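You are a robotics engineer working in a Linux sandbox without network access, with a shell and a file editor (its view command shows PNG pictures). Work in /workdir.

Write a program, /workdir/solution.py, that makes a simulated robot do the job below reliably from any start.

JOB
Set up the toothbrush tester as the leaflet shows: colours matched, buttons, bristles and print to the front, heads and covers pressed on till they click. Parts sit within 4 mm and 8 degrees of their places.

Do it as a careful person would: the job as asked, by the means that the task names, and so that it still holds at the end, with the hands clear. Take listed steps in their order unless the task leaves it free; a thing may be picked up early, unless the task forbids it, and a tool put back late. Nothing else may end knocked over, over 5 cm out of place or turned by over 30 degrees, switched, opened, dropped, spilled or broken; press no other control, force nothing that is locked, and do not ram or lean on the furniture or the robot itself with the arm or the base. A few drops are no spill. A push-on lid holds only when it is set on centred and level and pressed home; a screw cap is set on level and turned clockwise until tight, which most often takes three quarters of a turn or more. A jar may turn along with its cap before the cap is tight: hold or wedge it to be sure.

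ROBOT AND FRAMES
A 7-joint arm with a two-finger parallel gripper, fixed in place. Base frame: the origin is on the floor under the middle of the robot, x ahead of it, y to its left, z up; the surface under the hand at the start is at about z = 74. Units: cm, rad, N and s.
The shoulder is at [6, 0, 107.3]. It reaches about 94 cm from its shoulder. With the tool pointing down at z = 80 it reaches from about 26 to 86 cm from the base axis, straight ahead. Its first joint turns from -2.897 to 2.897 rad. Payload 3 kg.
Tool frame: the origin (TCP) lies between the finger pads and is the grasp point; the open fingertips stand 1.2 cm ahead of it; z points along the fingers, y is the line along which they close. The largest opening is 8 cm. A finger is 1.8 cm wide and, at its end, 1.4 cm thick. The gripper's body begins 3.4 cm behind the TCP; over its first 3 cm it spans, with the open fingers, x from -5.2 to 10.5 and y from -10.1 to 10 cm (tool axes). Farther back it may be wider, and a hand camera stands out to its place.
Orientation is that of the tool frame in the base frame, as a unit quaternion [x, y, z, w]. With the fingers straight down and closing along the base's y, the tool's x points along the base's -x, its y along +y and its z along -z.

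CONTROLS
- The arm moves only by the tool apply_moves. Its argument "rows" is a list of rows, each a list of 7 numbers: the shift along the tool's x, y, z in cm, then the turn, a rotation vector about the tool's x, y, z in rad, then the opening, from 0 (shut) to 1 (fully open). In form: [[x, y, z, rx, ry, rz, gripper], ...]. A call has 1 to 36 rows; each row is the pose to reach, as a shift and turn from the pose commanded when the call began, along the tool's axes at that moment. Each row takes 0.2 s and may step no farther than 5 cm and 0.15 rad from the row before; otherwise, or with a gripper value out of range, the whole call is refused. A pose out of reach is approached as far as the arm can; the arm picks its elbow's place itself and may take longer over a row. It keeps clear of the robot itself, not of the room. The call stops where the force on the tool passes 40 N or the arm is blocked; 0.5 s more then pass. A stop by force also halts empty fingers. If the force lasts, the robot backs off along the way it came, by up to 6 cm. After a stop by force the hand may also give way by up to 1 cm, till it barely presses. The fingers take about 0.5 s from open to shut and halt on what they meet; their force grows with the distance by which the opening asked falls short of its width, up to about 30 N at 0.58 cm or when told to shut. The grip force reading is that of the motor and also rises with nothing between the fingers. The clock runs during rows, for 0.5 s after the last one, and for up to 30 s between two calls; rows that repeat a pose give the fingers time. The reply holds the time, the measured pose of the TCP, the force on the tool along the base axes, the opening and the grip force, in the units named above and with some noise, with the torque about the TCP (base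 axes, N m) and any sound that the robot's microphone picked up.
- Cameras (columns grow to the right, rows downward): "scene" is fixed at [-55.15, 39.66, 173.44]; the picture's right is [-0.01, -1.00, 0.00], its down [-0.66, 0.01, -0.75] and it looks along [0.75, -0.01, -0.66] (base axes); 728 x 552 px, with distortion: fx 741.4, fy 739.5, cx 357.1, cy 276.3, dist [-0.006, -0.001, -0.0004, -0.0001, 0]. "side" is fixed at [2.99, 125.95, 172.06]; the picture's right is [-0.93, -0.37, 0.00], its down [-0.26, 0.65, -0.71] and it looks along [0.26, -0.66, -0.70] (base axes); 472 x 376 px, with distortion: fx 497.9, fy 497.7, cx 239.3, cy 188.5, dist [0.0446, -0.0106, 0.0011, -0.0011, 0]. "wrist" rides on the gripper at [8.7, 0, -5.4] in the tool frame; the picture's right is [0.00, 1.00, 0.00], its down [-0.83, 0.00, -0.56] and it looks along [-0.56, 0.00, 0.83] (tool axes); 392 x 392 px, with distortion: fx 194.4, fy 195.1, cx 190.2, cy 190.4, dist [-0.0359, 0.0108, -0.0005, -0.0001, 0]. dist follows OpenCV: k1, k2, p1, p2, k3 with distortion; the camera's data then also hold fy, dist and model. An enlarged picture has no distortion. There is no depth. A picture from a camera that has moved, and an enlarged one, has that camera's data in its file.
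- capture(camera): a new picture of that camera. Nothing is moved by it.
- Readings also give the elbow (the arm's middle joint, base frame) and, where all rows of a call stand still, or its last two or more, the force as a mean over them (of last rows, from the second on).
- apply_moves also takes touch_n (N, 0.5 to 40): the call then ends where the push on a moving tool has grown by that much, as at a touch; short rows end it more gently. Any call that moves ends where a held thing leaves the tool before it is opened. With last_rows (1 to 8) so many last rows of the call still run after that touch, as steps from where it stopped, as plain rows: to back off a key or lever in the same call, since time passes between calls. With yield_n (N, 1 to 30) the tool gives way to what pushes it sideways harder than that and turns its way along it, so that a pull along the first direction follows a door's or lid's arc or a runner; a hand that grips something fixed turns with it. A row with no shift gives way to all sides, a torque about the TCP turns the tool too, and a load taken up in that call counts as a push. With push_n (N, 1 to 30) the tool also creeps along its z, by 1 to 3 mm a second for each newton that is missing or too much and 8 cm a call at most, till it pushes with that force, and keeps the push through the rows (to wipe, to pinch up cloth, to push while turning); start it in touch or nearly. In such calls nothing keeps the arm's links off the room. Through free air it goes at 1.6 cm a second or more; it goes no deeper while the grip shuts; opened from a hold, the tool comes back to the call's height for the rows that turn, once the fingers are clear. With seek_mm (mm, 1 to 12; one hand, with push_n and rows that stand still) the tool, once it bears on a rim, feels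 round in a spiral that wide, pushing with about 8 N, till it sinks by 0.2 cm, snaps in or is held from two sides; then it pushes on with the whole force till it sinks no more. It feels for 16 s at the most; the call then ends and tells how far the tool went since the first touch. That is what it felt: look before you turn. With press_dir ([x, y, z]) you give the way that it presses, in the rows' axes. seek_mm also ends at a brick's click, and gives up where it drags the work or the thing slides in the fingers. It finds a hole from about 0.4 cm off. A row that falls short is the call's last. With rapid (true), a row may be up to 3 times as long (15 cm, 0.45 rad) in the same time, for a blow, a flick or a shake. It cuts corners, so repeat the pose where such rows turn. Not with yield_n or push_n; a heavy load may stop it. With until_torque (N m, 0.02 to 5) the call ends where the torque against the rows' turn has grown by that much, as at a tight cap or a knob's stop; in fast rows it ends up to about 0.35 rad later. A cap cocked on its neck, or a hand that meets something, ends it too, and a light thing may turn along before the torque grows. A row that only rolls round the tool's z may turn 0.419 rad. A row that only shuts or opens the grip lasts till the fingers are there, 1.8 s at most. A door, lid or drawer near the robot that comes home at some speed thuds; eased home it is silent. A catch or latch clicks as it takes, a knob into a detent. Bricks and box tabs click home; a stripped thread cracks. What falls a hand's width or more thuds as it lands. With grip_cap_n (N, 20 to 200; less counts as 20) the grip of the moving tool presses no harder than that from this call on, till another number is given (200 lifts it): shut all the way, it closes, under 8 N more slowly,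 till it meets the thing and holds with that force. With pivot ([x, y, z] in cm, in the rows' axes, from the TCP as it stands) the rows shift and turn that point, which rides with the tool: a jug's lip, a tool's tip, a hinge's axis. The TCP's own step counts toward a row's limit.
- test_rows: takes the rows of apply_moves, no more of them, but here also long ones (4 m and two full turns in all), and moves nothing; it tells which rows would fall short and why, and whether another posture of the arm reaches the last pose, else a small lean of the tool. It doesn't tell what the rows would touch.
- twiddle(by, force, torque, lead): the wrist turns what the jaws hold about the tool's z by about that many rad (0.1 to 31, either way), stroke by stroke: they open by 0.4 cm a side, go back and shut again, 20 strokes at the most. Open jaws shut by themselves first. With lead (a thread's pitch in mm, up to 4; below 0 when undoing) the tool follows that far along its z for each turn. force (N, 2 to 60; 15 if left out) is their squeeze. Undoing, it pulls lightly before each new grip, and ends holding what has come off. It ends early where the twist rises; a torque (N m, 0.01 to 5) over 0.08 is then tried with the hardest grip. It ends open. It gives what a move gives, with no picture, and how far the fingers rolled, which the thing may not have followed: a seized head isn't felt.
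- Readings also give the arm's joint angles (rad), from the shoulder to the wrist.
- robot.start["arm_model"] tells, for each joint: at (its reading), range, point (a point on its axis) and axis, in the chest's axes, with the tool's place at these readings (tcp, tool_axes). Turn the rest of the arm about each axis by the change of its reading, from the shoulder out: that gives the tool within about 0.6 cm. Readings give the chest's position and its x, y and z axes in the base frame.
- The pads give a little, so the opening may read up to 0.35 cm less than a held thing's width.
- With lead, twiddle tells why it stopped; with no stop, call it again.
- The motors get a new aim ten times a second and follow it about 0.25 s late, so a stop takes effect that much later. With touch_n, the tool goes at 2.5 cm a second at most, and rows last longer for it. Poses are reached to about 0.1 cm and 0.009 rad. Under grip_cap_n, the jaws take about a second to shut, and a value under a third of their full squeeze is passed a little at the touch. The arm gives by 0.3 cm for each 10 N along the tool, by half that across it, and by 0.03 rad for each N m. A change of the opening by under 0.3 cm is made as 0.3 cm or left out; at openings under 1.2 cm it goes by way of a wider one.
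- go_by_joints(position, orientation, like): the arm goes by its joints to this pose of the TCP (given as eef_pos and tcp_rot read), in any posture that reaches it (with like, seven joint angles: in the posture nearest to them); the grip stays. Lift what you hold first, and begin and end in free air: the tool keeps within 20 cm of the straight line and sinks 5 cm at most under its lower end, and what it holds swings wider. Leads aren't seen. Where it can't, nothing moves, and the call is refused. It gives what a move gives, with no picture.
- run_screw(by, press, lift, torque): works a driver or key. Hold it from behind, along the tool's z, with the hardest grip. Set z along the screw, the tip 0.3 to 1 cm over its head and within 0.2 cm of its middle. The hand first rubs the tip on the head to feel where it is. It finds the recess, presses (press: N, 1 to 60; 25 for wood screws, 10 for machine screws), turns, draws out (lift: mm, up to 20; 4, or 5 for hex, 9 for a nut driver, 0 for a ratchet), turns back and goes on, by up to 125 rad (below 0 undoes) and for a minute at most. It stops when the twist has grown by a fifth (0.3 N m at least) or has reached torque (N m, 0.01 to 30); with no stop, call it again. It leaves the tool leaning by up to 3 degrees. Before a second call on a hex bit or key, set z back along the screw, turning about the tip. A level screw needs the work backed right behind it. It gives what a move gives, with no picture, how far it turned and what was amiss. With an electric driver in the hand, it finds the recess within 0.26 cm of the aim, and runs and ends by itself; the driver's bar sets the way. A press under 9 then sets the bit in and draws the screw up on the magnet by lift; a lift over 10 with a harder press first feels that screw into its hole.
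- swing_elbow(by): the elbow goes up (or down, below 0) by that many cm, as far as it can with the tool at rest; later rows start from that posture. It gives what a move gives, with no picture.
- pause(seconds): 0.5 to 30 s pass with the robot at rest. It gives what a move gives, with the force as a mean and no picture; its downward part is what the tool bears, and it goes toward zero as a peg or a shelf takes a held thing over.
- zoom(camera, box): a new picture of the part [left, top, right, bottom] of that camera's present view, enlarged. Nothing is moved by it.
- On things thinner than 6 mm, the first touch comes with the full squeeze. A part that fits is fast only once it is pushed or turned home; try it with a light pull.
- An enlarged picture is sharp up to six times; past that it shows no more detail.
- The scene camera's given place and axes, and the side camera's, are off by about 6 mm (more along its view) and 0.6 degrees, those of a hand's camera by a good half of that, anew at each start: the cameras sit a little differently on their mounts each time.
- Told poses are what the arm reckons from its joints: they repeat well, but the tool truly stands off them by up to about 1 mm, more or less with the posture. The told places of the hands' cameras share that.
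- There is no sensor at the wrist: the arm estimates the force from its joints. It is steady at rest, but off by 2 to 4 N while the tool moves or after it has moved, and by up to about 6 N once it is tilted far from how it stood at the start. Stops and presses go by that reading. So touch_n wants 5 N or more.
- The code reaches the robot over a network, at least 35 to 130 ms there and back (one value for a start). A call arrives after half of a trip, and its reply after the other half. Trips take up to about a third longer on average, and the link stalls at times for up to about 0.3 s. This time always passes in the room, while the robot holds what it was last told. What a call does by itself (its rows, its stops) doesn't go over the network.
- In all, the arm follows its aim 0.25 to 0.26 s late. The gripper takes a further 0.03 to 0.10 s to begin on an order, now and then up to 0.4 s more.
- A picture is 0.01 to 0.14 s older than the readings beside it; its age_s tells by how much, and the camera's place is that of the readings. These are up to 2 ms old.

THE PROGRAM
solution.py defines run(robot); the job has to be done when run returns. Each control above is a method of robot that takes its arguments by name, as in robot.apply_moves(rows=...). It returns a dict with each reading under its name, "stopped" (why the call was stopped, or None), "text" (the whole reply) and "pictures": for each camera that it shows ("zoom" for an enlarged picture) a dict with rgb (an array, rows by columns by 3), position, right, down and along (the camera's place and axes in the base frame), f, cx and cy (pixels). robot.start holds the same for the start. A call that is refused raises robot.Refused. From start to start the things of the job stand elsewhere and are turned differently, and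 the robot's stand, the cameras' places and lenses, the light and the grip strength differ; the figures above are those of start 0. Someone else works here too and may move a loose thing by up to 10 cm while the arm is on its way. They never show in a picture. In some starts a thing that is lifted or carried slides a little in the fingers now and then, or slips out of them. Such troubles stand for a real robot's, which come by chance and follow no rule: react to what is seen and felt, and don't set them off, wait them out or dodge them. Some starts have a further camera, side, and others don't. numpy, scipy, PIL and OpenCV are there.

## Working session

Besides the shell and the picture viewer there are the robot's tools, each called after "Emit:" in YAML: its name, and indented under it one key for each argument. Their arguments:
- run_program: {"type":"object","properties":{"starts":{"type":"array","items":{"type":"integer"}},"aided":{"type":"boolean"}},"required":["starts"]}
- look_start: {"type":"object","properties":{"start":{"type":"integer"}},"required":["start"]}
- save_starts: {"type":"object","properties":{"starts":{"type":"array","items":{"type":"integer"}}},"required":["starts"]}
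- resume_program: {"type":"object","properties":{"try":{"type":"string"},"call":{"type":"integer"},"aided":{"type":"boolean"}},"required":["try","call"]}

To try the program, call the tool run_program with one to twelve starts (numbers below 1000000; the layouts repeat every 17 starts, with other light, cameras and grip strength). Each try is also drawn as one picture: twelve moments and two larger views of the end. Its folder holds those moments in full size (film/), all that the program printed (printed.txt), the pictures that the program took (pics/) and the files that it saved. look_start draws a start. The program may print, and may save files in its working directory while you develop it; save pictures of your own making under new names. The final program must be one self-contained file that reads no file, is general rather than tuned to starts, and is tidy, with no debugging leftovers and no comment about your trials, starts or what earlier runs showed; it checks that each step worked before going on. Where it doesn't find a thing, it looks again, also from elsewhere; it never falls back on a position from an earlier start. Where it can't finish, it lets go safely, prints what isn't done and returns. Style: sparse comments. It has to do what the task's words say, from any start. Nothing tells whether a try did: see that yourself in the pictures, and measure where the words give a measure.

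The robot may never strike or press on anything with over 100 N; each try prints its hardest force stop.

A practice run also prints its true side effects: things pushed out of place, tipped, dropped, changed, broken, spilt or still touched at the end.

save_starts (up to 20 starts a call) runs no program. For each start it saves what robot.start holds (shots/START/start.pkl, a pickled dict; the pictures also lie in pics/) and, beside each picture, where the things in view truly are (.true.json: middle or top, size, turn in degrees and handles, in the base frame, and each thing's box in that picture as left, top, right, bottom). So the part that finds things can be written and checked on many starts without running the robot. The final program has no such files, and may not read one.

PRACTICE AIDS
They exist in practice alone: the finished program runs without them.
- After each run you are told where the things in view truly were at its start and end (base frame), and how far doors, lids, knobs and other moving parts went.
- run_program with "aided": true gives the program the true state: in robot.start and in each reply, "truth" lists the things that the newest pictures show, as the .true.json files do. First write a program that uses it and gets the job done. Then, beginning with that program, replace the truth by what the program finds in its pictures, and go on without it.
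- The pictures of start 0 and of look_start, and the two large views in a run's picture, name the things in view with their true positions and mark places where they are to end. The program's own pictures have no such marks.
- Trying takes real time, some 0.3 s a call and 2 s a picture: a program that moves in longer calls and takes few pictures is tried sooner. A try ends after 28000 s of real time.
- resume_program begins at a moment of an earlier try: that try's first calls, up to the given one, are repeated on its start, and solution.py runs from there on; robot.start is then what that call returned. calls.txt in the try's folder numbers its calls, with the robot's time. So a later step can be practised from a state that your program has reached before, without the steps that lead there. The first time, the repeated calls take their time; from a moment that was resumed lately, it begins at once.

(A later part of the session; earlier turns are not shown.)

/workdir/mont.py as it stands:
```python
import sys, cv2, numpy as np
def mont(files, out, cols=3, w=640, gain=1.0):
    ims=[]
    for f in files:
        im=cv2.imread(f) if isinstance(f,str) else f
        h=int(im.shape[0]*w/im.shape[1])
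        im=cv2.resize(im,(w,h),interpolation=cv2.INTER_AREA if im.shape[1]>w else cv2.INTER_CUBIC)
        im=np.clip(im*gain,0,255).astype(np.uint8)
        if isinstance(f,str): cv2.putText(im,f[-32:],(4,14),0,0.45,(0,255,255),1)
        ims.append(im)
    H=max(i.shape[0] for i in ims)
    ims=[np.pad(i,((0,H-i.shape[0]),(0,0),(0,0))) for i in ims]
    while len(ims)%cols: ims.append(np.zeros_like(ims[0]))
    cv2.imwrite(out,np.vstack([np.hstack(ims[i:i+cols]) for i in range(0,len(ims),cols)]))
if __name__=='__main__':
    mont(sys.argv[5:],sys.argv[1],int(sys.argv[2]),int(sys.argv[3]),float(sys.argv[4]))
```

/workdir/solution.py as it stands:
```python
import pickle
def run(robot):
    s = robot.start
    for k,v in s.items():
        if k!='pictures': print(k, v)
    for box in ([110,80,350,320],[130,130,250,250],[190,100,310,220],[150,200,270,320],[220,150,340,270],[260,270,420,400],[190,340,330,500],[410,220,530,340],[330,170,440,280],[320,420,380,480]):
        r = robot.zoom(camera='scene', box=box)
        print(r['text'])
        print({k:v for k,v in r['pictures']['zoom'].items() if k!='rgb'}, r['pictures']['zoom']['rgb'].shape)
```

View /workdir/v/a.png

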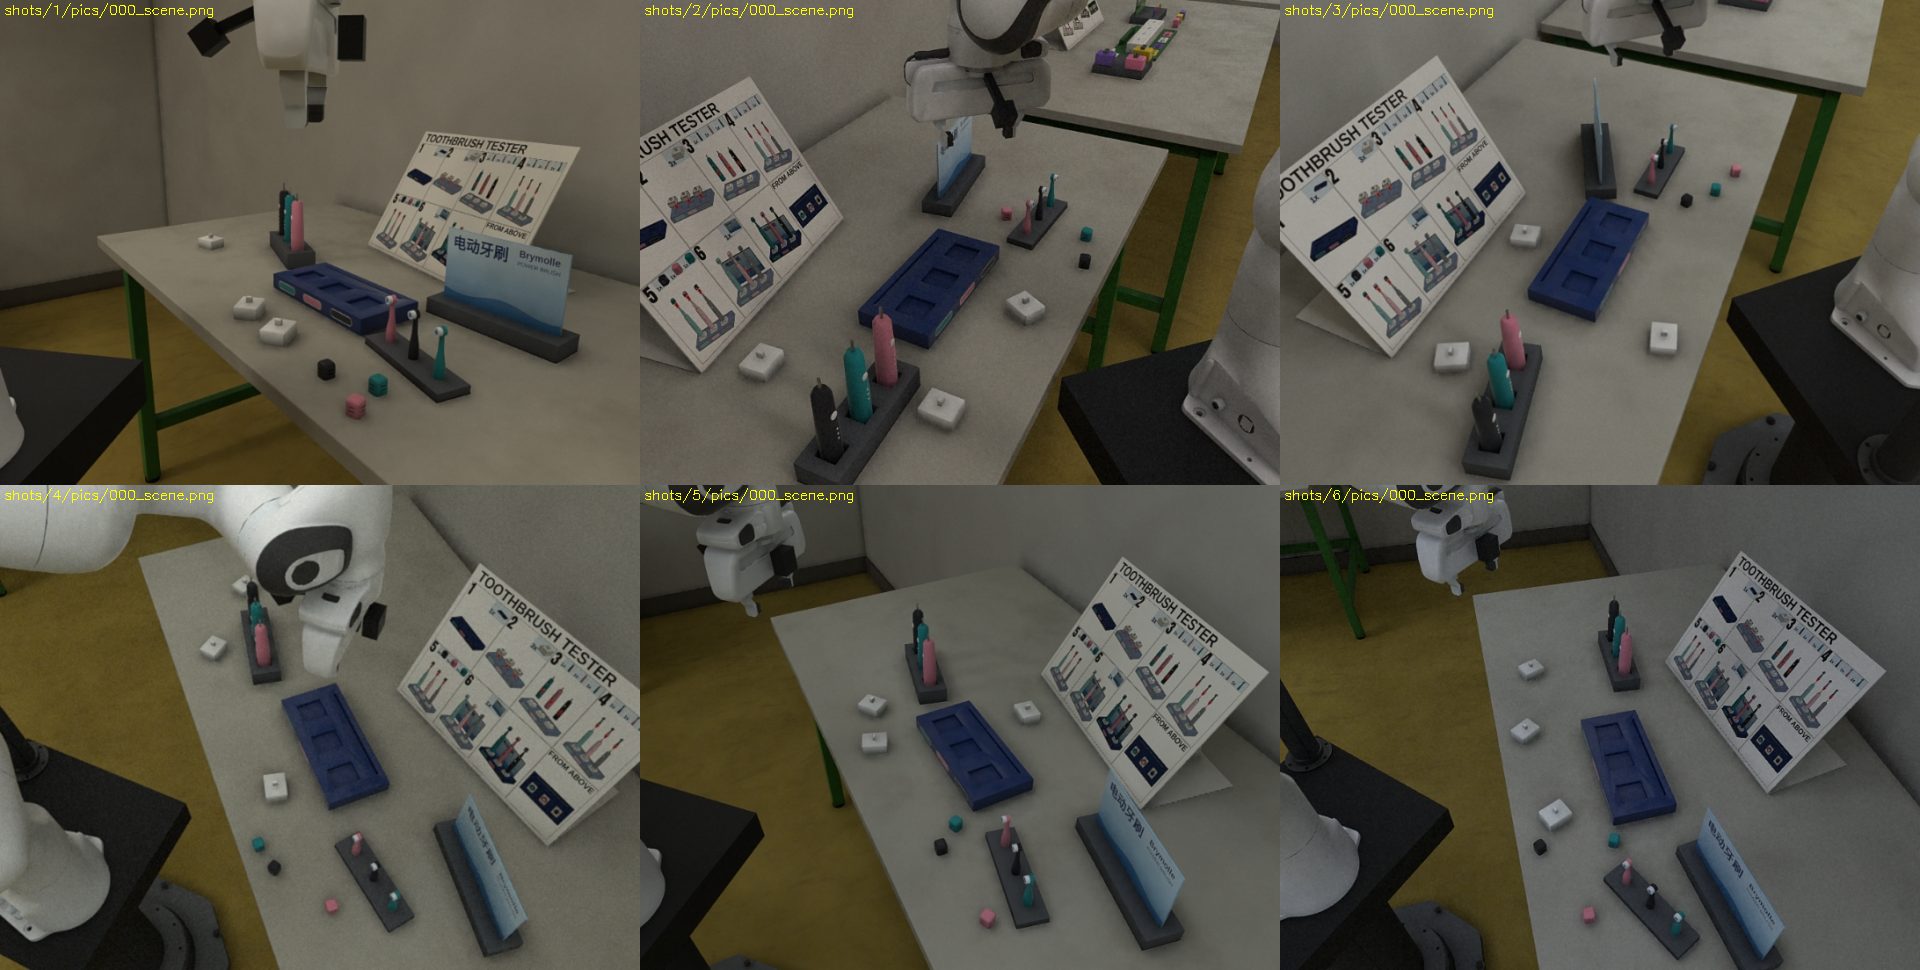

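View /workdir/v/b.png

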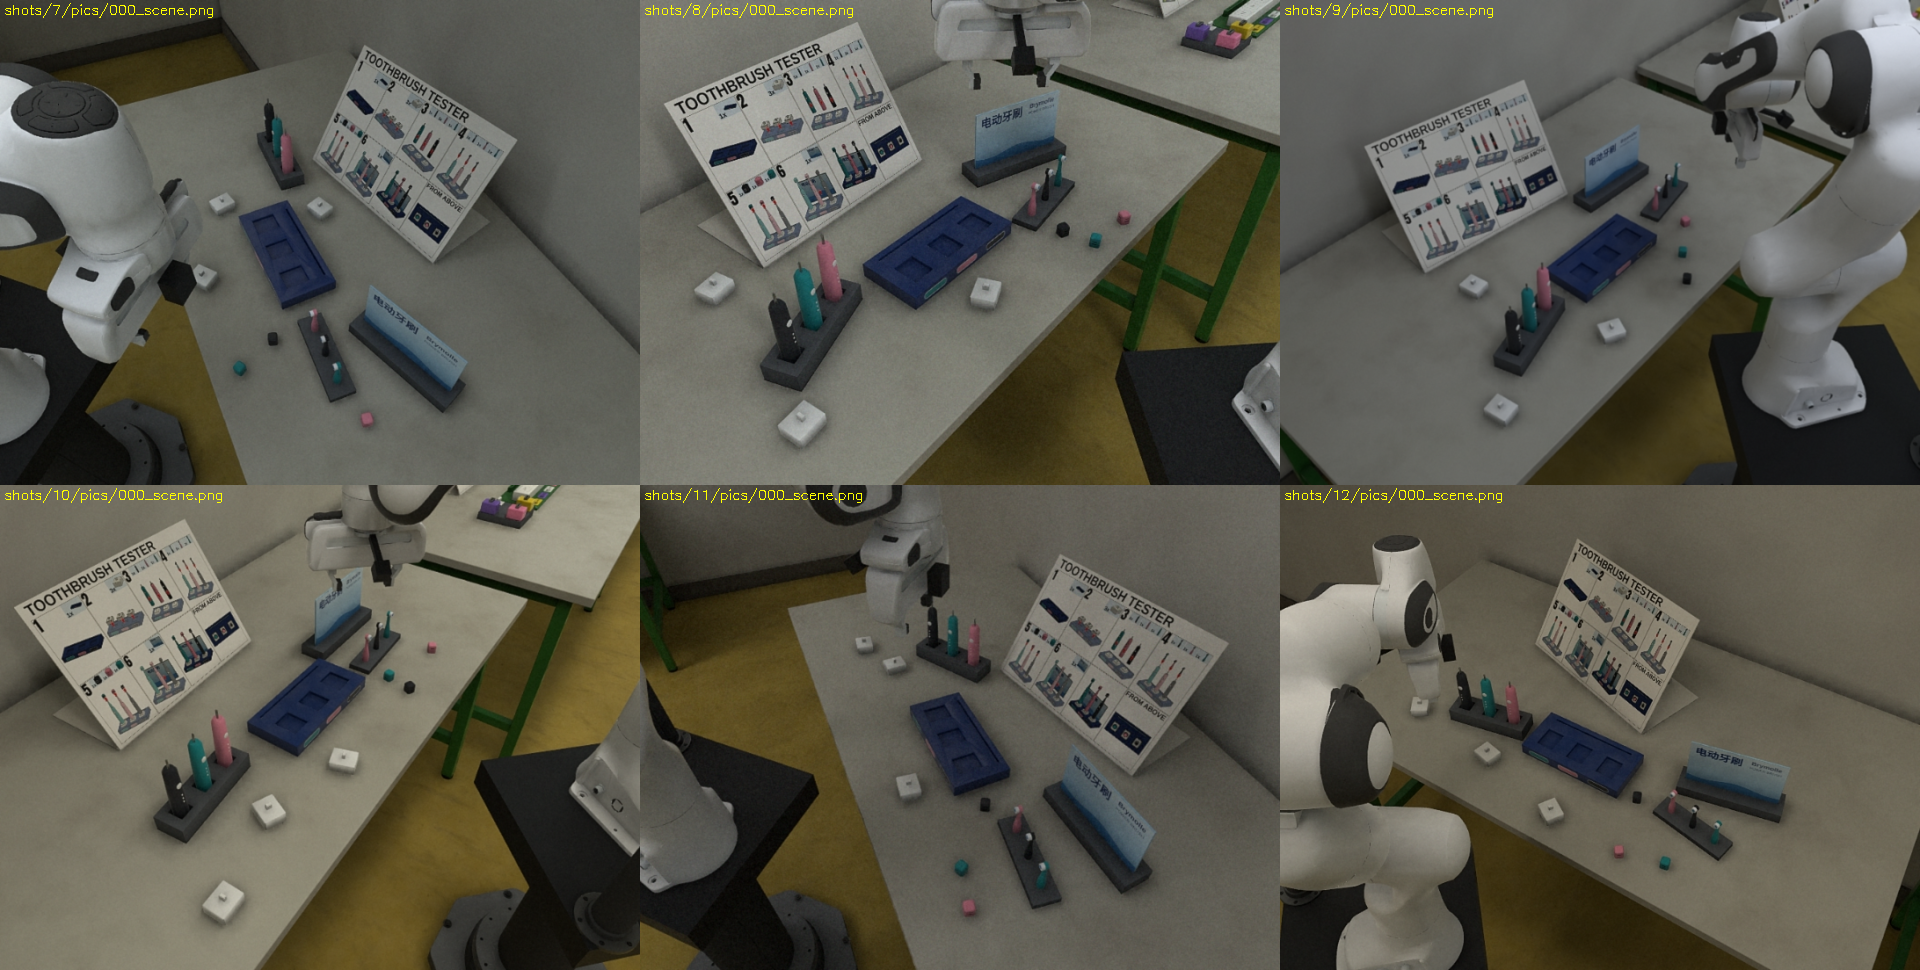

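View /workdir/v/c.png

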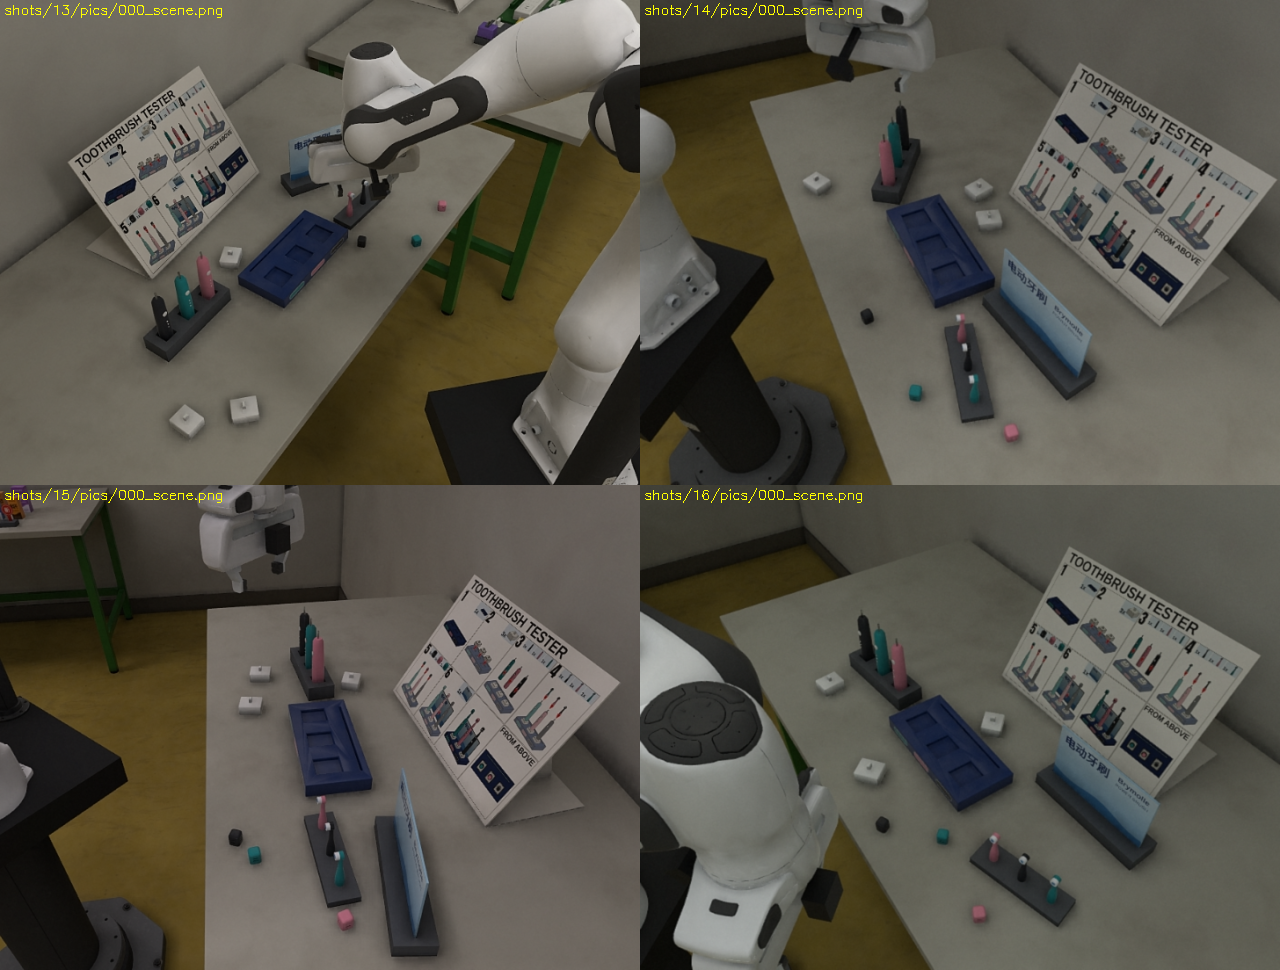

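```bash
cd /workdir; python3 - <<'E'
import pickle, json, numpy as np, glob
for s in range(17):
    st=pickle.load(open(f'shots/{s}/start.pkl','rb'))
    T={}
    for f in glob.glob(f'shots/{s}/pics/*.true.json'):
        for t in json.load(open(f))['things']:
            T[(t['name'],tuple(t['centre']))]=t
    print('start',s,st['eef_pos'],{k:(np.round(v['position']).tolist(),v['f']) for k,v in st['pictures'].items()}, len(T))
    P=[t for t in T.values() if t['name']=='tester plinth']
    P=P[0] if P else {'centre':[0,0,0],'yaw':0,'size':0}
    print('   plinth',P['centre'],P['yaw'])
    o=[]
    for k in sorted(T):
        t=T[k]
        if t is P: continue
        if 'brush head' in t['name'] or 'poster' in t['name'] or ('handle' in t['name'] and 'teal' not in t['name']): continue
        p=t['centre']
        o.append('%s (%.0f,%.0f,%d)'%(t['name'].replace('toothbrush ','').replace('brush ','').replace('head cover','cov'),p[0],p[1],t['yaw']))
    print('   ','; '.join(o))
E
```

```text
start 0 [45.56, 22.16, 101.85] {'scene': ([-55.0, 40.0, 173.0], 741.4), 'wrist': ([37.0, 22.0, 107.0], 194.4), 'side': ([3.0, 126.0, 172.0], 497.9)} 16
   plinth [40.0, 40.0, 75.5] -45.0
    back card (69,31,-39); black cov (37,16,-72); cradle (14,39,-120); cradle (20,73,100); cradle (27,28,-135); head holder (54,16,-44); pink cov (63,8,-60); teal cov (50,10,73); teal handle (17,54,-41)
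start 1 [40.55, 12.19, 107.33] {'scene': ([50.0, -38.0, 109.0], 599.8), 'wrist': ([32.0, 12.0, 113.0], 194.4), 'side': ([-20.0, 95.0, 150.0], 340.5)} 14
   plinth [0, 0, 0] 0
    back card (65,40,-42); black cov (41,22,-47); cradle (6,76,61); cradle (26,39,178); cradle (33,32,-11); head holder (52,27,-56); pink cov (46,14,-27); teal cov (48,20,-46); teal handle (26,73,-65)
start 2 [41.47, 25.27, 99.95] {'scene': ([-35.0, 53.0, 137.0], 693.2), 'wrist': ([33.0, 25.0, 105.0], 194.4), 'side': ([67.0, -43.0, 141.0], 409.6)} 16
   plinth [40.0, 32.9, 75.5] -45.0
    back card (71,19,-37); black cov (38,7,-34); cradle (15,39,-44); cradle (30,21,-73); cradle (31,60,50); head holder (53,9,-48); pink cov (57,14,-10); teal cov (46,2,-43); teal handle (16,49,-43)
start 3 [46.66, 25.54, 103.86] {'scene': ([-32.0, 65.0, 149.0], 664.0), 'wrist': ([38.0, 26.0, 109.0], 194.4), 'side': ([27.0, -28.0, 149.0], 385.0)} 16
   plinth [32.9, 40.0, 75.5] -45.0
    back card (58,29,-18); black cov (40,18,-65); cradle (12,36,62); cradle (21,67,-18); cradle (42,49,150); head holder (51,18,-46); pink cov (44,4,-24); teal cov (41,11,145); teal handle (10,62,-31)
start 4 [38.17, 40.94, 106.99] {'scene': ([56.0, -12.0, 168.0], 646.9), 'wrist': ([29.0, 41.0, 112.0], 194.4), 'side': ([-84.0, 33.0, 160.0], 497.9)} 16
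   plinth [36.4, 43.5, 75.5] -45.0
    back card (69,27,-52); black cov (37,17,-13); cradle (0,77,164); cradle (3,56,-7); cradle (30,31,-149); head holder (53,21,-37); leaflet (66,58,-33); pink cov (48,14,-139); teal cov (32,19,-42); teal handle (12,61,-55)
start 5 [13.83, 41.69, 105.39] {'scene': ([69.0, -26.0, 148.0], 627.9), 'wrist': ([5.0, 42.0, 111.0], 194.4), 'side': ([-8.0, 63.0, 159.0], 372.8)} 15
   plinth [47.0, 47.0, 75.5] -45.0
    back card (78,29,-56); black cov (49,25,-49); cradle (23,54,82); cradle (28,44,115); cradle (54,62,39); pink cov (60,15,-20); teal cov (50,30,-26); teal handle (29,68,-58)
start 6 [6.23, 49.56, 105.56] {'scene': ([67.0, -12.0, 156.0], 584.2), 'wrist': ([-2.0, 50.0, 111.0], 194.4), 'side': ([89.0, 48.0, 163.0], 382.7)} 14
   plinth [0, 0, 0] 0
    back card (67,30,-39); black cov (36,23,-20); cradle (7,61,-22); cradle (18,44,169); cradle (35,30,159); pink cov (49,17,-140); teal cov (46,31,-75); teal handle (23,74,-49)
start 7 [39.08, 12.66, 107.63] {'scene': ([66.0, -9.0, 157.0], 539.9), 'wrist': ([30.0, 13.0, 113.0], 194.4), 'side': ([-18.0, 38.0, 157.0], 411.4)} 14
   plinth [0, 0, 0] 0
    back card (70,32,-26); black cov (45,27,-65); cradle (21,55,-33); cradle (26,35,-98); cradle (43,62,-116); head holder (56,28,-49); pink cov (66,18,-57); teal cov (42,20,-16); teal handle (28,74,-48)
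start 8 [38.23, 37.06, 107.31] {'scene': ([-38.0, 50.0, 144.0], 674.7), 'wrist': ([30.0, 37.0, 113.0], 194.4), 'side': ([56.0, -29.0, 144.0], 427.5)} 16
   plinth [40.0, 47.0, 75.5] -45.0
    back card (67,30,-63); black cov (44,25,-67); cradle (7,67,52); cradle (29,40,-111); cradle (33,84,-123); head holder (53,26,-37); pink cov (46,13,-163); teal cov (41,20,-27); teal handle (23,67,-24)
start 9 [8.83, -40.57, 100.34] {'scene': ([48.0, 70.0, 177.0], 741.4), 'wrist': ([0.0, -41.0, 106.0], 194.4), 'side': ([97.0, 20.0, 198.0], 497.9)} 16
   plinth [36.4, -36.4, 75.5] -135.0
    back card (32,-63,-137); black cov (19,-28,-13); cradle (37,-15,108); cradle (58,2,-127); cradle (65,-29,52); head holder (19,-57,-126); pink cov (15,-48,25); teal cov (18,-37,-104); teal handle (53,-15,-119)
start 10 [38.72, 40.39, 100.75] {'scene': ([-41.0, 65.0, 146.0], 583.4), 'wrist': ([30.0, 40.0, 106.0], 194.4), 'side': ([16.0, 121.0, 146.0], 435.0)} 16
   plinth [36.4, 50.6, 75.5] -45.0
    back card (62,39,-45); black cov (38,28,107); cradle (-4,70,47); cradle (11,62,-68); cradle (20,47,154); head holder (53,32,-42); pink cov (51,19,-13); teal cov (43,32,-55); teal handle (18,72,-39)
start 11 [35.19, 33.41, 108.86] {'scene': ([65.0, -25.0, 149.0], 546.9), 'wrist': ([26.0, 33.0, 114.0], 194.4), 'side': ([-34.0, 38.0, 149.0], 432.3)} 14
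   plinth [40.0, 40.0, 75.5] -45.0
    back card (71,28,-41); black cov (51,27,-77); cradle (5,63,-144); cradle (16,58,137); cradle (36,25,38); pink cov (55,7,-59); teal cov (51,13,-109); teal handle (29,66,-15)
start 12 [15.12, 35.74, 105.77] {'scene': ([24.0, -56.0, 188.0], 741.4), 'wrist': ([6.0, 36.0, 111.0], 194.4), 'side': ([88.0, -32.0, 196.0], 497.9)} 15
   plinth [43.5, 36.4, 75.5] -45.0
    back card (72,18,-33); black cov (52,22,-22); cradle (9,60,-11); cradle (23,42,-147); cradle (34,23,13); pink cov (45,10,-9); teal cov (53,6,-33); teal handle (25,52,-34)
start 13 [46.6, 27.7, 99.55] {'scene': ([-45.0, 55.0, 180.0], 741.4), 'wrist': ([38.0, 28.0, 105.0], 194.4), 'side': ([32.0, 103.0, 156.0], 388.5)} 16
   plinth [54.1, 40.0, 75.5] -45.0
    back card (82,27,-73); black cov (56,24,-25); cradle (18,66,-47); cradle (19,55,-180); cradle (57,54,-109); head holder (69,21,-49); pink cov (64,3,-16); teal cov (54,12,-79); teal handle (41,64,-45)
start 14 [32.4, -32.27, 107.92] {'scene': ([-36.0, -71.0, 153.0], 618.2), 'wrist': ([24.0, -32.0, 113.0], 194.4), 'side': ([41.0, 20.0, 155.0], 469.7)} 15
   plinth [29.4, -43.5, 75.5] -135.0
    back card (16,-66,-126); black cov (10,-38,-126); cradle (38,-12,-19); cradle (40,-50,-151); cradle (48,-46,-121); pink cov (-1,-67,-145); teal cov (-0,-51,-169); teal handle (48,-26,-171)
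start 15 [36.28, 42.63, 108.64] {'scene': ([90.0, -17.0, 140.0], 578.0), 'wrist': ([28.0, 43.0, 114.0], 194.4), 'side': ([-30.0, 48.0, 136.0], 459.9)} 15
   plinth [47.0, 47.0, 75.5] -45.0
    back card (74,28,-54); black cov (48,20,-69); cradle (19,60,-54); cradle (26,48,124); cradle (38,70,24); pink cov (71,18,-30); teal cov (53,19,141); teal handle (29,67,-40)
start 16 [45.29, -3.35, 100.96] {'scene': ([66.0, -23.0, 152.0], 616.8), 'wrist': ([37.0, -3.0, 106.0], 194.4), 'side': ([-42.0, 46.0, 176.0], 497.9)} 14
   plinth [0, 0, 0] 0
    back card (78,35,-42); black cov (43,25,-18); cradle (22,57,-38); cradle (38,35,85); cradle (58,52,178); head holder (68,20,-28); pink cov (62,13,-71); teal cov (54,25,-90); teal handle (33,61,-39)
```

```bash
cd /workdir; cat > lib0.py <<'E'
import time, pickle, os
import numpy as np, cv2
from scipy.spatial.transform import Rotation as Rot

def down(yaw, tilt=0.0):
    """tool +x (camera side) points along yaw; tilt about tool y"""
    x=np.array([np.cos(yaw),np.sin(yaw),0]); z=np.array([0,0,-1.]); y=np.cross(z,x)
    return np.stack([x,y,z],1)@Rot.from_rotvec([0,tilt,0]).as_matrix()

class Arm:
    def __init__(s,robot):
        s.robot=robot; s.take(robot.start); s.sync(); s.g=min(1,s.r['opening']/8); s.log=[]
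    def take(s,r):
        s.r=r; s.p=np.array(r['eef_pos']); s.R=Rot.from_quat(r['tcp_rot']).as_matrix(); return r
    def sync(s): s.cp,s.cR=s.p.copy(),s.R.copy()
    def move(s,p=None,R=None,g=None,step=4.0,hold=0,**kw):
        p=s.cp if p is None else np.array(p,float); R=s.cR if R is None else R
        g=s.g if g is None else g
        while True:
            d=s.cR.T@(p-s.cp); w=Rot.from_matrix(s.cR.T@R).as_rotvec()
            n=max(1,int(np.ceil(max(np.linalg.norm(d)/step,np.linalg.norm(w)/0.13))))
            m=min(n,36-hold)
            rows=[[*(d*k/n),*(w*k/n),g] for k in range(1,m+1)]
            rows+=[rows[-1]]*hold
            t=time.time()
            r=s.take(s.robot.apply_moves(rows=[[float(v) for v in x] for x in rows],**kw)); s.g=g
            if r['stopped']:
                print('STOP',r['text']); s.sync(); return r
            s.cp=s.cp+s.cR@d*m/n; s.cR=s.cR@Rot.from_rotvec(w*m/n).as_matrix()
            if m==n: return r
    def err(s): return np.round(s.p-s.cp,3), np.round(Rot.from_matrix(s.R@s.cR.T).as_rotvec(),4)
    def shot(s,centre,half,cam='wrist',name=''):
        if cam=='wrist':
            pos=s.p+s.R@[8.7,0,-5.4]; A=s.R@np.array([[0,1,0],[-.827,0,-.562],[-.562,0,.827]]).T
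            c=s.robot.start['pictures'].get('wrist',dict(f=194.4,cx=190.2,cy=190.4))
        else:
            c=s.cams[cam]; pos=c['position']; A=np.stack([c['right'],c['down'],c['along']],1)
        q=A.T@(np.array(centre)-pos); u=c['cx']+c['f']*q[0]/q[2]; v=c['cy']+c['f']*q[1]/q[2]; h=half*c['f']/q[2]
        W,H=(392,392) if cam=='wrist' else c['rgb'].shape[1::-1]
        h=min(h,min(W,H)/2); u=np.clip(u,h,W-h); v=np.clip(v,h,H-h)
        r=s.robot.zoom(camera=cam,box=[int(u-h),int(v-h),int(u+h),int(v+h)])
        s.log.append((name,r['pictures']['zoom'],s.r['eef_pos'],s.r['tcp_rot'],r.get('truth')))
        return r
def find(T,name): return [t for t in T if name in t['name']]
E
cat > exp.py <<'E'
def run(robot):
    print(os.getcwd(), os.listdir('.'), os.path.exists('/workdir/lib0.py'))
    a=Arm(robot); T=robot.start['truth']
    t=time.time(); r=a.move([40,40,110],down(np.radians(-135))); print(time.time()-t, r['text'], list(r.keys()), list(r.get('pictures',{})), a.err())
    t=time.time(); r=robot.capture(camera='wrist'); print(time.time()-t, r['text'], list(r.keys()))
    P=np.array(find(T,'plinth')[0]['centre']); u=np.array([1,-1,0])/2**.5; v=np.array([1,1,0])/2**.5
    r=a.move(P+[0,0,17]-2*v,down(np.radians(-135))); print(r['text'],a.err())
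    t=time.time(); r=a.shot(P,14,name='plinth'); print(time.time()-t, r['text'], list(r.keys()), r['pictures']['zoom']['rgb'].shape)
    a.shot(P+[0,0,1.5],4,name='pocket')
    a.shot(P+[0,0,1.5]+9*u+4*v,4,name='slot')
    print(robot.test_rows(rows=[[0,0,0,0,0,3,1],[0,0,0,0,0,6,1]]))
    print(robot.test_rows(rows=[[-70,0,0,0,0,0,1]]))
    print(robot.pause(seconds=0.5))
    pickle.dump(a.log,open('log.pkl','wb'))
E
cat lib0.py exp.py > solution.py
```

```text
(no output)
```

Emit:
run_program:
  starts: [0]
  aided: true

```text
start 0: the program ran to its end; ended at 5 s after 9 calls; force stops 0; side effects: none; picture: runs/003_start0/film.png
truly, at the start (base frame, cm): brush cradle middle [19.9, 72.7, 75.6], turned 100.0 degrees; teal toothbrush handle middle [16.9, 53.7, 82.0], turned -41.0 degrees; brush cradle middle [27.2, 28.5, 75.6], turned -135.0 degrees; pink toothbrush handle middle [21.6, 49.6, 82.0], turned -41.0 degrees; brush cradle middle [14.1, 39.4, 75.6], turned -120.0 degrees; black toothbrush handle middle [12.2, 57.8, 82.0], turned -41.0 degrees; back card middle [68.6, 30.7, 81.4], turned -39.0 degrees; teal brush head middle [58.0, 12.2, 78.7], turned -44.0 degrees; teal head cover middle [49.8, 9.8, 75.0], turned 73.0 degrees; pink brush head middle [50.0, 19.8, 78.7], turned -44.0 degrees; pink head cover middle [62.7, 8.3, 75.0], turned -60.0 degrees; black brush head middle [54.0, 16.0, 78.7], turned -44.0 degrees; black head cover middle [36.6, 16.0, 75.0], turned -72.0 degrees; head holder middle [54.1, 16.1, 75.3], turned -44.0 degrees; tester plinth middle [40.0, 40.0, 75.5], turned -45.0 degrees; poster holder middle [68.6, 30.7, 75.3], turned -39.0 degrees
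truly, at the end (base frame, cm): brush cradle middle [19.9, 72.7, 75.6], turned 100.0 degrees; teal toothbrush handle middle [16.9, 53.7, 82.0], turned -41.0 degrees; brush cradle middle [27.2, 28.5, 75.6], turned -135.0 degrees; pink toothbrush handle middle [21.6, 49.6, 82.0], turned -41.0 degrees; brush cradle middle [14.1, 39.4, 75.6], turned -120.0 degrees; black toothbrush handle middle [12.2, 57.8, 82.0], turned -41.0 degrees; back card middle [68.6, 30.7, 81.4], turned -39.0 degrees; teal brush head middle [58.0, 12.2, 78.7], turned -44.0 degrees; teal head cover middle [49.8, 9.8, 75.0], turned 73.0 degrees; pink brush head middle [50.0, 19.8, 78.7], turned -44.0 degrees; pink head cover middle [62.7, 8.3, 75.0], turned -60.0 degrees; black brush head middle [54.0, 16.0, 78.7], turned -44.0 degrees; black head cover middle [36.6, 16.0, 75.0], turned -72.0 degrees; tester plinth middle [40.0, 40.0, 75.5], turned -45.0 degrees; handle holder middle [16.9, 53.7, 75.7], turned -41.0 degrees; head holder middle [54.1, 16.1, 75.3], turned -44.0 degrees
orque': [0.26, 0.01, 0.05], 'opening': 7.99, 'finger_force': 0.2, 'joint angles': [0.689, 0.098, 0.178, 2.367, -0.028, 0.681, 0.108], 'elbow': [13.72, 8.21, 138.01], 'chest position': [0.01, -0.0, 107.3], 'chest axes': [[1.0, 0.0, 0.0], [0.0, 1.0, 0.0], [0.0, 0.0, 1.0]], 'truth': [{'name': 'brush cradle', 'centre': [19.9, 72.7, 75.6], 'size': [4.0, 4.8, 3.2], 'yaw': 100.0, 'tilt': 0, 'foot_top_z': [74.0, 77.2]}, {'name': 'teal toothbrush handle', 'centre': [16.9, 53.7, 82.0], 'size': [2.7, 2.7, 14.8], 'yaw': -41.0, 'tilt': 0, 'foot_top_z': [74.6, 89.4]}, {'name': 'brush cradle', 'centre': [27.2, 28.5, 75.6], 'size': [4.0, 4.8, 3.2], 'yaw': -135.0, 'tilt': 0, 'foot_top_z': [74.0, 77.2]}, {'name': 'pink toothbrush handle',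 'centre': [21.6, 49.6, 82.0], 'size': [2.7, 2.7, 14.8], 'yaw': -41.0, 'tilt': 0, 'foot_top_z': [74.6, 89.4]}, {'name': 'brush cradle', 'centre': [14.1, 39.4, 75.6], 'size': [4.0, 4.8, 3.2], 'yaw': -120.0, 'tilt': 0, 'foot_top_z': [74.0, 77.2]}, {'name': 'black toothbrush handle', 'centre': [12.2, 57.8, 82.0], 'size': [2.7, 2.7, 14.8], 'yaw': -41.0, 'tilt': 0, 'foot_top_z': [74.6, 89.4]}, {'name': 'back card', 'centre': [68.6, 30.7, 81.4], 'size': [20.0, 0.3, 14.0], 'yaw': -39.0, 'tilt': 0, 'foot_top_z': [74.4, 88.4]}, {'name': 'teal brush head', 'centre': [58.0, 12.2, 78.7], 'size': [1.4, 1.6, 6.9], 'yaw': -44.0, 'tilt': 0, 'foot_top_z': [75.2, 82.1]}, {'name': 'teal head cover', 'centre': [49.8, 9.8, 75.0], 'size': [1.9, 1.9, 2.1], 'yaw': 73.0, 'tilt': 0, 'foot_top_z': [74.0, 76.1]}, {'name': 'pink brush head', 'centre': [50.0, 19.8, 78.7], 'size': [1.4, 1.6, 6.9], 'yaw': -44.0, 'tilt': 0, 'foot_top_z': [75.2, 82.1]}, {'name': 'pink head cover', 'centre': [62.7, 8.3, 75.0], 'size': [1.9, 1.9, 2.1], 'yaw': -60.0, 'tilt': 0, 'foot_top_z': [74.0, 76.1]}, {'name': 'black brush head', 'centre': [54.0, 16.0, 78.7], 'size': [1.4, 1.6, 6.9], 'yaw': -44.0, 'tilt': 0, 'foot_top_z': [75.2, 82.1]}, {'name': 'black head cover', 'centre': [36.6, 16.0, 75.0], 'size': [1.9, 1.9, 2.1], 'yaw': -72.0, 'tilt': 0, 'foot_top_z': [74.0, 76.1]}, {'name': 'tester plinth', 'centre': [40.0, 40.0, 75.5], 'size': [25.0, 12.0, 3.0], 'yaw': -45.0, 'tilt': 0, 'foot_top_z': [74.0, 77.0]}, {'name': 'handle holder', 'centre': [16.9, 53.7, 75.7], 'size': [19.0, 6.0, 3.4], 'yaw': -41.0, 'tilt': 0, 'foot_top_z': [74.0, 77.4]}, {'name': 'head holder', 'centre': [54.1, 16.1, 75.3], 'size': [17.0, 5.0, 2.6], 'yaw': -44.0, 'tilt': 0, 'foot_top_z': [74.0, 76.6]}], 'pictures': {}}
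```

```bash
cd /workdir; cut -c1-700 runs/003_start0/printed.txt; ls runs/003_start0 runs/003_start0/pics; cat runs/003_start0/calls.txt | cut -c1-200; python3 mont.py v/a.png 2 640 1.5 runs/003_start0/pics/00[1-9]*.png
```

```text
/workdir/runs/003_start0 ['.link', 'solution.py', 'printed.txt', 'pics'] True
0.9127731323242188 time_s: 2.0
eef_pos: [40.0, 40.03, 109.89]
tcp_rot: [-0.383, 0.924, -0.002, -0.001]
force: [-0.1, -2.1, 0.9]
torque: [0.15, 0.1, -0.07]
opening: 7.99
finger_force: 0.0
joint angles: [0.7, -0.087, 0.162, 2.094, 0.012, 1.136, 0.073]
elbow: [9.32, 4.51, 139.48]
joints allow a turn about the tool's z of: [1.92, -3.665]
chest position: [0.01, -0.01, 107.3]
chest axes: [[1.0, 0.0, 0.0], [0.0, 1.0, 0.0], [0.0, 0.0, 1.0]] ['stopped', 'text', 'time_s', 'eef_pos', 'tcp_rot', 'force', 'torque', 'opening', 'finger_force', 'joint angles', 'elbow', "joints allow a turn about the tool's z of", 'chest position', 'chest axes', 'truth', 'pictures'] [] (array([ 0.  ,  0.03, -0.11]), array([-0.0045,  0.0003,  0.0005]))
0.3773374557495117 taken ['stopped', 'text', 'taken', 'truth', 'pictures']
time_s: 3.7
eef_pos: [38.62, 38.59, 92.49]
tcp_rot: [-0.381, 0.924, -0.001, 0.0]
force: [-0.4, -1.5, 0.2]
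torque: [0.26, 0.03, 0.05]
opening: 7.99
finger_force: 0.1
joint angles: [0.689, 0.098, 0.178, 2.367, -0.03, 0.681, 0.108]
elbow: [13.68, 8.19, 137.9]
joints allow a turn about the tool's z of: [1.92, -3.665]
chest position: [0.01, -0.0, 107.3]
chest axes: [[1.0, 0.0, 0.0], [0.0, 1.0, 0.0], [0.0, 0.0, 1.0]] (array([ 0.034,  0.004, -0.01 ]), array([-0.0018, -0.0008, -0.0032]))
0.3609433174133301 1.73 times; it has an f, cx and cy of its own ['stopped', 'text', '1.73 times; it has an f, cx and cy of its own', 'truth', 'pictures'] (392, 392, 3)
{'stopped': None, 'text': "would fall short: row 1, 2 (row 1: the arm would meet the robot's body; short by 0.0 cm and 0.244 rad; another posture of the arm reaches the last pose)", 'would fall short': "row 1, 2 (row 1: the arm would meet the robot's body; short by 0.0 cm and 0.244 rad; another posture of the arm reaches the last pose)", 'truth': [{'name': 'brush cradle', 'centre': [19.9, 72.7, 75.6], 'size': [4.0, 4.8, 3.2], 'yaw': 100.0, 'tilt': 0, 'foot_top_z': [74.0, 77.2]}, {'name': 'teal toothbrush handle', 'centre': [16.9, 53.7, 82.0], 'size': [2.7, 2.7, 14.8], 'yaw': -41.0, 'tilt': 0, 'foot_top_z': [74.6, 89.4]}, {'name': 'brush cradle', 'centre': [27.2, 28.5, 75.6], 'size': [4.0, 4.
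{'stopped': None, 'text': 'would fall short: row 1 (row 1: the arm is stretched; short by 40.0 cm and 0.0 rad; no clear posture reaches the last pose from here)', 'would fall short': 'row 1 (row 1: the arm is stretched; short by 40.0 cm and 0.0 rad; no clear posture reaches the last pose from here)', 'truth': [{'name': 'brush cradle', 'centre': [19.9, 72.7, 75.6], 'size': [4.0, 4.8, 3.2], 'yaw': 100.0, 'tilt': 0, 'foot_top_z': [74.0, 77.2]}, {'name': 'teal toothbrush handle', 'centre': [16.9, 53.7, 82.0], 'size': [2.7, 2.7, 14.8], 'yaw': -41.0, 'tilt': 0, 'foot_top_z': [74.6, 89.4]}, {'name': 'brush cradle', 'centre': [27.2, 28.5, 75.6], 'size': [4.0, 4.8, 3.2], 'yaw': -135.0, 'tilt': 0, 'fo
{'stopped': None, 'text': 'time_s: 5.2\neef_pos: [38.62, 38.58, 92.5]\ntcp_rot: [-0.381, 0.924, -0.001, 0.0]\nforce: [-0.6, -1.5, 0.0]\nmean force: [-0.56, -1.41, 0.04]\ntorque: [0.26, 0.01, 0.05]\nopening: 7.99\nfinger_force: 0.2\njoint angles: [0.689, 0.098, 0.178, 2.367, -0.028, 0.681, 0.108]\nelbow: [13.72, 8.21, 138.01]\nchest position: [0.01, -0.0, 107.3]\nchest axes: [[1.0, 0.0, 0.0], [0.0, 1.0, 0.0], [0.0, 0.0, 1.0]]', 'time_s': 5.2, 'eef_pos': [38.62, 38.58, 92.5], 'tcp_rot': [-0.381, 0.924, -0.001, 0.0], 'force': [-0.6, -1.5, 0.0], 'mean force': [-0.56, -1.41, 0.04], 'torque': [0.26, 0.01, 0.05], 'opening': 7.99, 'finger_force': 0.2, 'joint angles': [0.689, 0.098, 0.178, 2.367, -0.
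runs/003_start0:
calls.txt
film
film.png
log.pkl
pics
printed.txt
solution.py

runs/003_start0/pics:
000_scene.json
000_scene.png
000_side.json
000_side.png
000_wrist.json
000_wrist.png
002_wrist.json
002_wrist.png
004_zoom.json
004_zoom.png
005_zoom.json
005_zoom.png
006_zoom.json
006_zoom.png
1 2.0 s apply_moves
2 2.1 s capture
3 3.7 s apply_moves
4 3.7 s zoom
5 3.8 s zoom
6 3.9 s zoom
7 4.0 s test_rows
8 4.1 s test_rows
9 5.2 s pause
```

View /workdir/v/a.png

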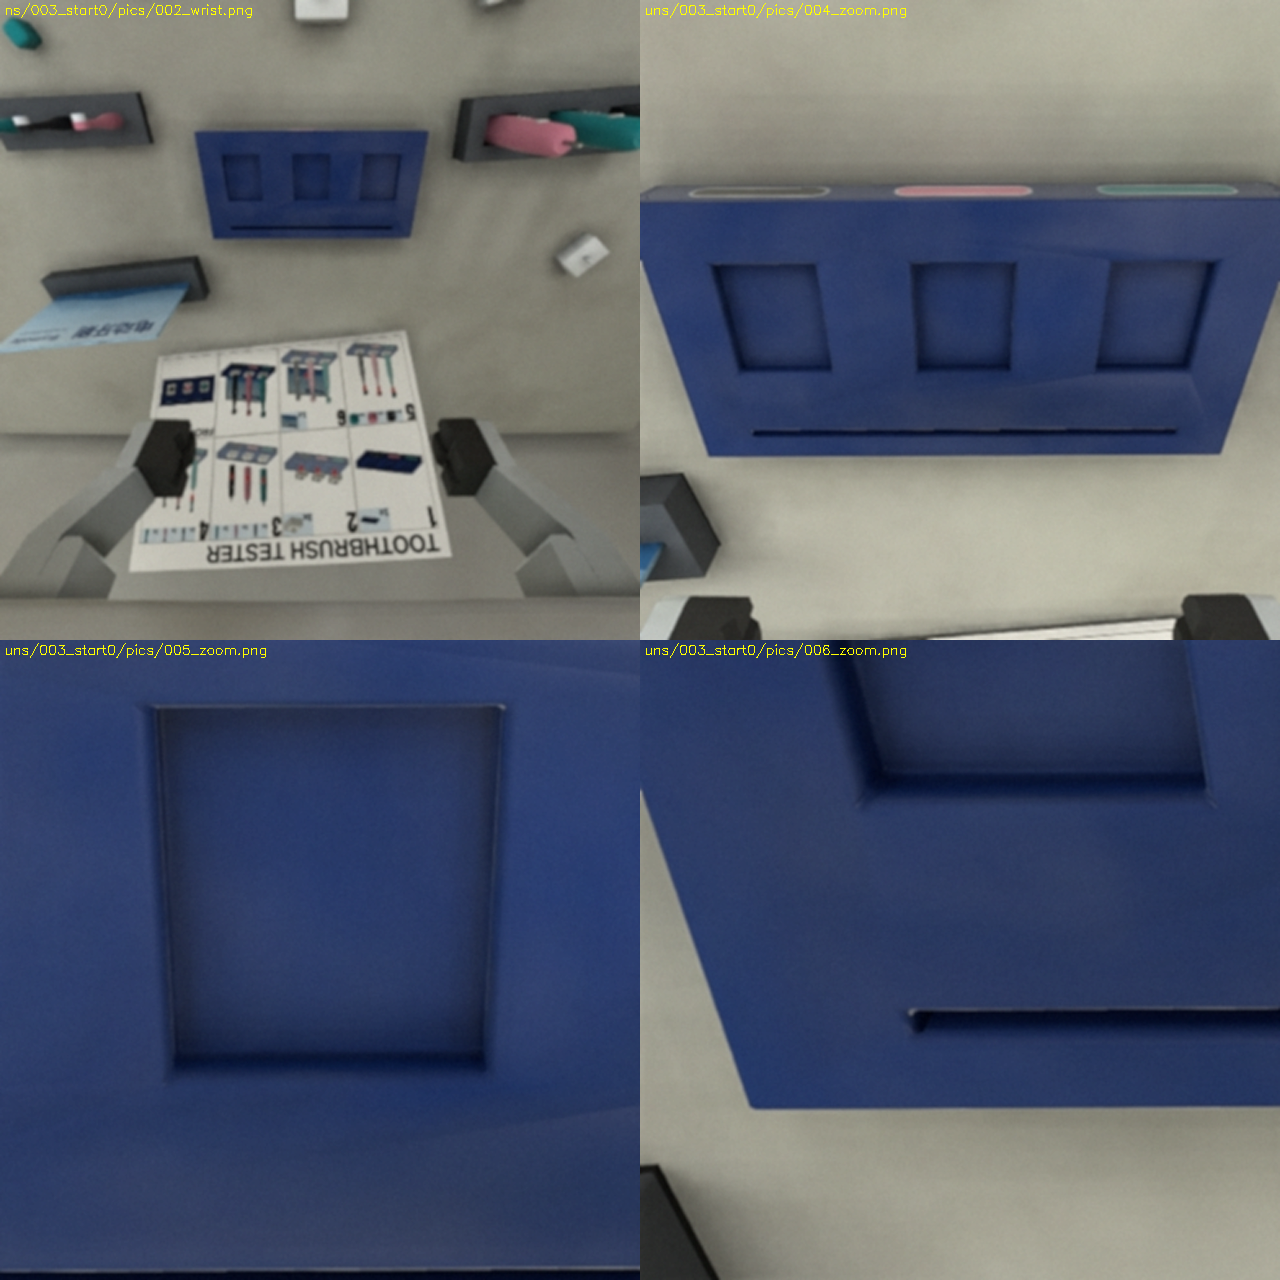

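```bash
cd /workdir; python3 - <<'E'
import pickle, numpy as np
from scipy.spatial.transform import Rotation as Rot
np.set_printoptions(precision=4,suppress=True,linewidth=200)
for s in range(0,17,3):
    st=pickle.load(open(f'shots/{s}/start.pkl','rb')); c=st['pictures']['wrist']
    R=np.array(st['arm_model']['tool_axes']).T
    print(s,R.T@(c['position']-st['eef_pos']),R.T@c['right'],R.T@c['along'],c['f'],c['cx'],c['cy'],c.get('fy'),c.get('dist'),c['rgb'].shape)
E
cat > exp.py <<'E'
import sys
def look(a,target,az,el,dist,safe=104):
    """camera looks at target from azimuth az (direction from target to camera), elevation el"""
    tilt=np.radians(90-el)-np.arctan2(.562,.827)
    R=down(np.radians(az),-tilt)
    along=R@[-.562,0,.827]
    p=np.array(target)-dist*along-R@[8.7,0,-5.4]
    return p,R
def run(robot):
    sys.stdout=open('out.txt','w')
    a=Arm(robot); T=robot.start['truth']
    P=np.array(find(T,'plinth')[0]['centre']); u=np.array([1,-1,0])/2**.5; v=np.array([1,1,0])/2**.5
    for az,el,d in [(-135,70,32),(-135,56,24),(-90,60,28),(-45,65,30),(0,65,30),(-90,70,30),(-180,60,30),(-225,65,30),(-135,45,30)]:
        p,R=look(a,P+[0,0,1.5],az,el,d); print(az,el,p,np.degrees(np.arcsin(-(R@[-.562,0,.827])[2])))
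        a.move(p,R,hold=2); print(a.err(),a.r['joint angles']); a.shot(P,15,name='plinth')
    def visit(name,target,views,half):
        for i,(az,el,d) in enumerate(views):
            p,R=look(a,target,az,el,d)
            a.move([a.cp[0],a.cp[1],max(a.cp[2],98)]); a.move([p[0],p[1],max(p[2],98)],R); a.move(p,R,hold=2)
            print(name,p,a.err(),a.r['joint angles']); a.shot(target,half,name=name)
    c=find(T,'cradle')[1]; visit('cradle',c['centre'],[(-135,75,17),(-135,45,17),(-225,45,17)],3.6)
    c=find(T,'black head cover')[0]; visit('bcover',c['centre'],[(-162,75,16),(-162,45,16)],1.9)
    c=find(T,'teal head cover')[0]; visit('tcover',c['centre'],[(-197,45,17),(-107,45,17)],1.9)
    c=find(T,'pink brush head')[0]; visit('head',np.array(c['centre']),[(-134,56,20),(-134,35,22),(-224,45,20)],4.5)
    a.shot(np.array(c['centre'])+[0,0,2.5],1.5,name='headtop')
    c=find(T,'pink toothbrush')[0]; visit('handle',np.array(c['centre']),[(-131,56,26),(-131,35,28),(-41,45,27)],8)
    a.shot(np.array(c['centre'])+[0,0,6],2,name='handletop')
    a.move([a.cp[0],a.cp[1],105])
    pickle.dump(a.log,open('log.pkl','wb')); sys.stdout.close(); sys.stdout=sys.__stdout__
E
cat lib0.py exp.py > solution.py
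```

```text
0 [ 8.7105  0.037  -5.3291] [-0.0013  1.      0.0007] [-0.5623 -0.0013  0.8269] 194.4 190.2 190.4 195.1 [-0.0359  0.0108 -0.0005 -0.0001  0.    ] (392, 392, 3)
3 [ 8.6527  0.077  -5.3457] [-0.0011  1.      0.0011] [-0.5618 -0.0015  0.8272] 194.4 190.2 190.4 195.1 [-0.0359  0.0108 -0.0005 -0.0001  0.    ] (392, 392, 3)
6 [ 8.64   -0.0649 -5.31  ] [ 0.0003  1.     -0.0006] [-0.5628  0.0007  0.8265] 194.4 190.2 190.4 195.1 [-0.0359  0.0108 -0.0005 -0.0001  0.    ] (392, 392, 3)
9 [ 8.6105 -0.037  -5.3292] [ 0.0008  1.     -0.0014] [-0.5627  0.0016  0.8267] 194.4 190.2 190.4 195.1 [-0.0359  0.0108 -0.0005 -0.0001  0.    ] (392, 392, 3)
12 [ 8.6227  0.0324 -5.3257] [-0.0006  1.      0.0014] [-0.5622 -0.0016  0.8269] 194.4 190.2 190.4 195.1 [-0.0359  0.0108 -0.0005 -0.0001  0.    ] (392, 392, 3)
15 [ 8.7095 -0.0502 -5.3209] [ 0.0008  1.     -0.0005] [-0.5624  0.0009  0.8269] 194.4 190.2 190.4 195.1 [-0.0359  0.0108 -0.0005 -0.0001  0.    ] (392, 392, 3)
```

Emit:
run_program:
  starts: [0]
  aided: true

```text
start 0: the program ran to its end; ended at 97 s after 73 calls; force stops 0; side effects: none; picture: runs/004_start0/film.png
truly, at the start (base frame, cm): brush cradle middle [19.9, 72.7, 75.6], turned 100.0 degrees; teal toothbrush handle middle [16.9, 53.7, 82.0], turned -41.0 degrees; brush cradle middle [27.2, 28.5, 75.6], turned -135.0 degrees; pink toothbrush handle middle [21.6, 49.6, 82.0], turned -41.0 degrees; brush cradle middle [14.1, 39.4, 75.6], turned -120.0 degrees; black toothbrush handle middle [12.2, 57.8, 82.0], turned -41.0 degrees; back card middle [68.6, 30.7, 81.4], turned -39.0 degrees; teal brush head middle [58.0, 12.2, 78.7], turned -44.0 degrees; teal head cover middle [49.8, 9.8, 75.0], turned 73.0 degrees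; pink brush head middle [50.0, 19.8, 78.7], turned -44.0 degrees; pink head cover middle [62.7, 8.3, 75.0], turned -60.0 degrees; black brush head middle [54.0, 16.0, 78.7], turned -44.0 degrees; black head cover middle [36.6, 16.0, 75.0], turned -72.0 degrees; head holder middle [54.1, 16.1, 75.3], turned -44.0 degrees; tester plinth middle [40.0, 40.0, 75.5], turned -45.0 degrees; poster holder middle [68.6, 30.7, 75.3], turned -39.0 degrees
truly, at the end (base frame, cm): brush cradle middle [19.9, 72.7, 75.6], turned 100.0 degrees; teal toothbrush handle middle [16.9, 53.7, 82.0], turned -41.0 degrees; brush cradle middle [27.2, 28.5, 75.6], turned -135.0 degrees; pink toothbrush handle middle [21.6, 49.6, 82.0], turned -41.0 degrees; brush cradle middle [14.1, 39.4, 75.6], turned -120.0 degrees; black toothbrush handle middle [12.2, 57.8, 82.0], turned -41.0 degrees; back card middle [68.6, 30.7, 81.4], turned -39.0 degrees; teal brush head middle [58.0, 12.2, 78.7], turned -44.0 degrees; teal head cover middle [49.8, 9.8, 75.0], turned 73.0 degrees; pink brush head middle [50.0, 19.8, 78.7], turned -44.0 degrees; pink head cover middle [62.7, 8.3, 75.0], turned -60.0 degrees; black brush head middle [54.0, 16.0, 78.7], turned -44.0 degrees; black head cover middle [36.6, 16.0, 75.0], turned -72.0 degrees; tester plinth middle [40.0, 40.0, 75.5], turned -45.0 degrees; handle holder middle [16.9, 53.7, 75.7], turned -41.0 degrees
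```

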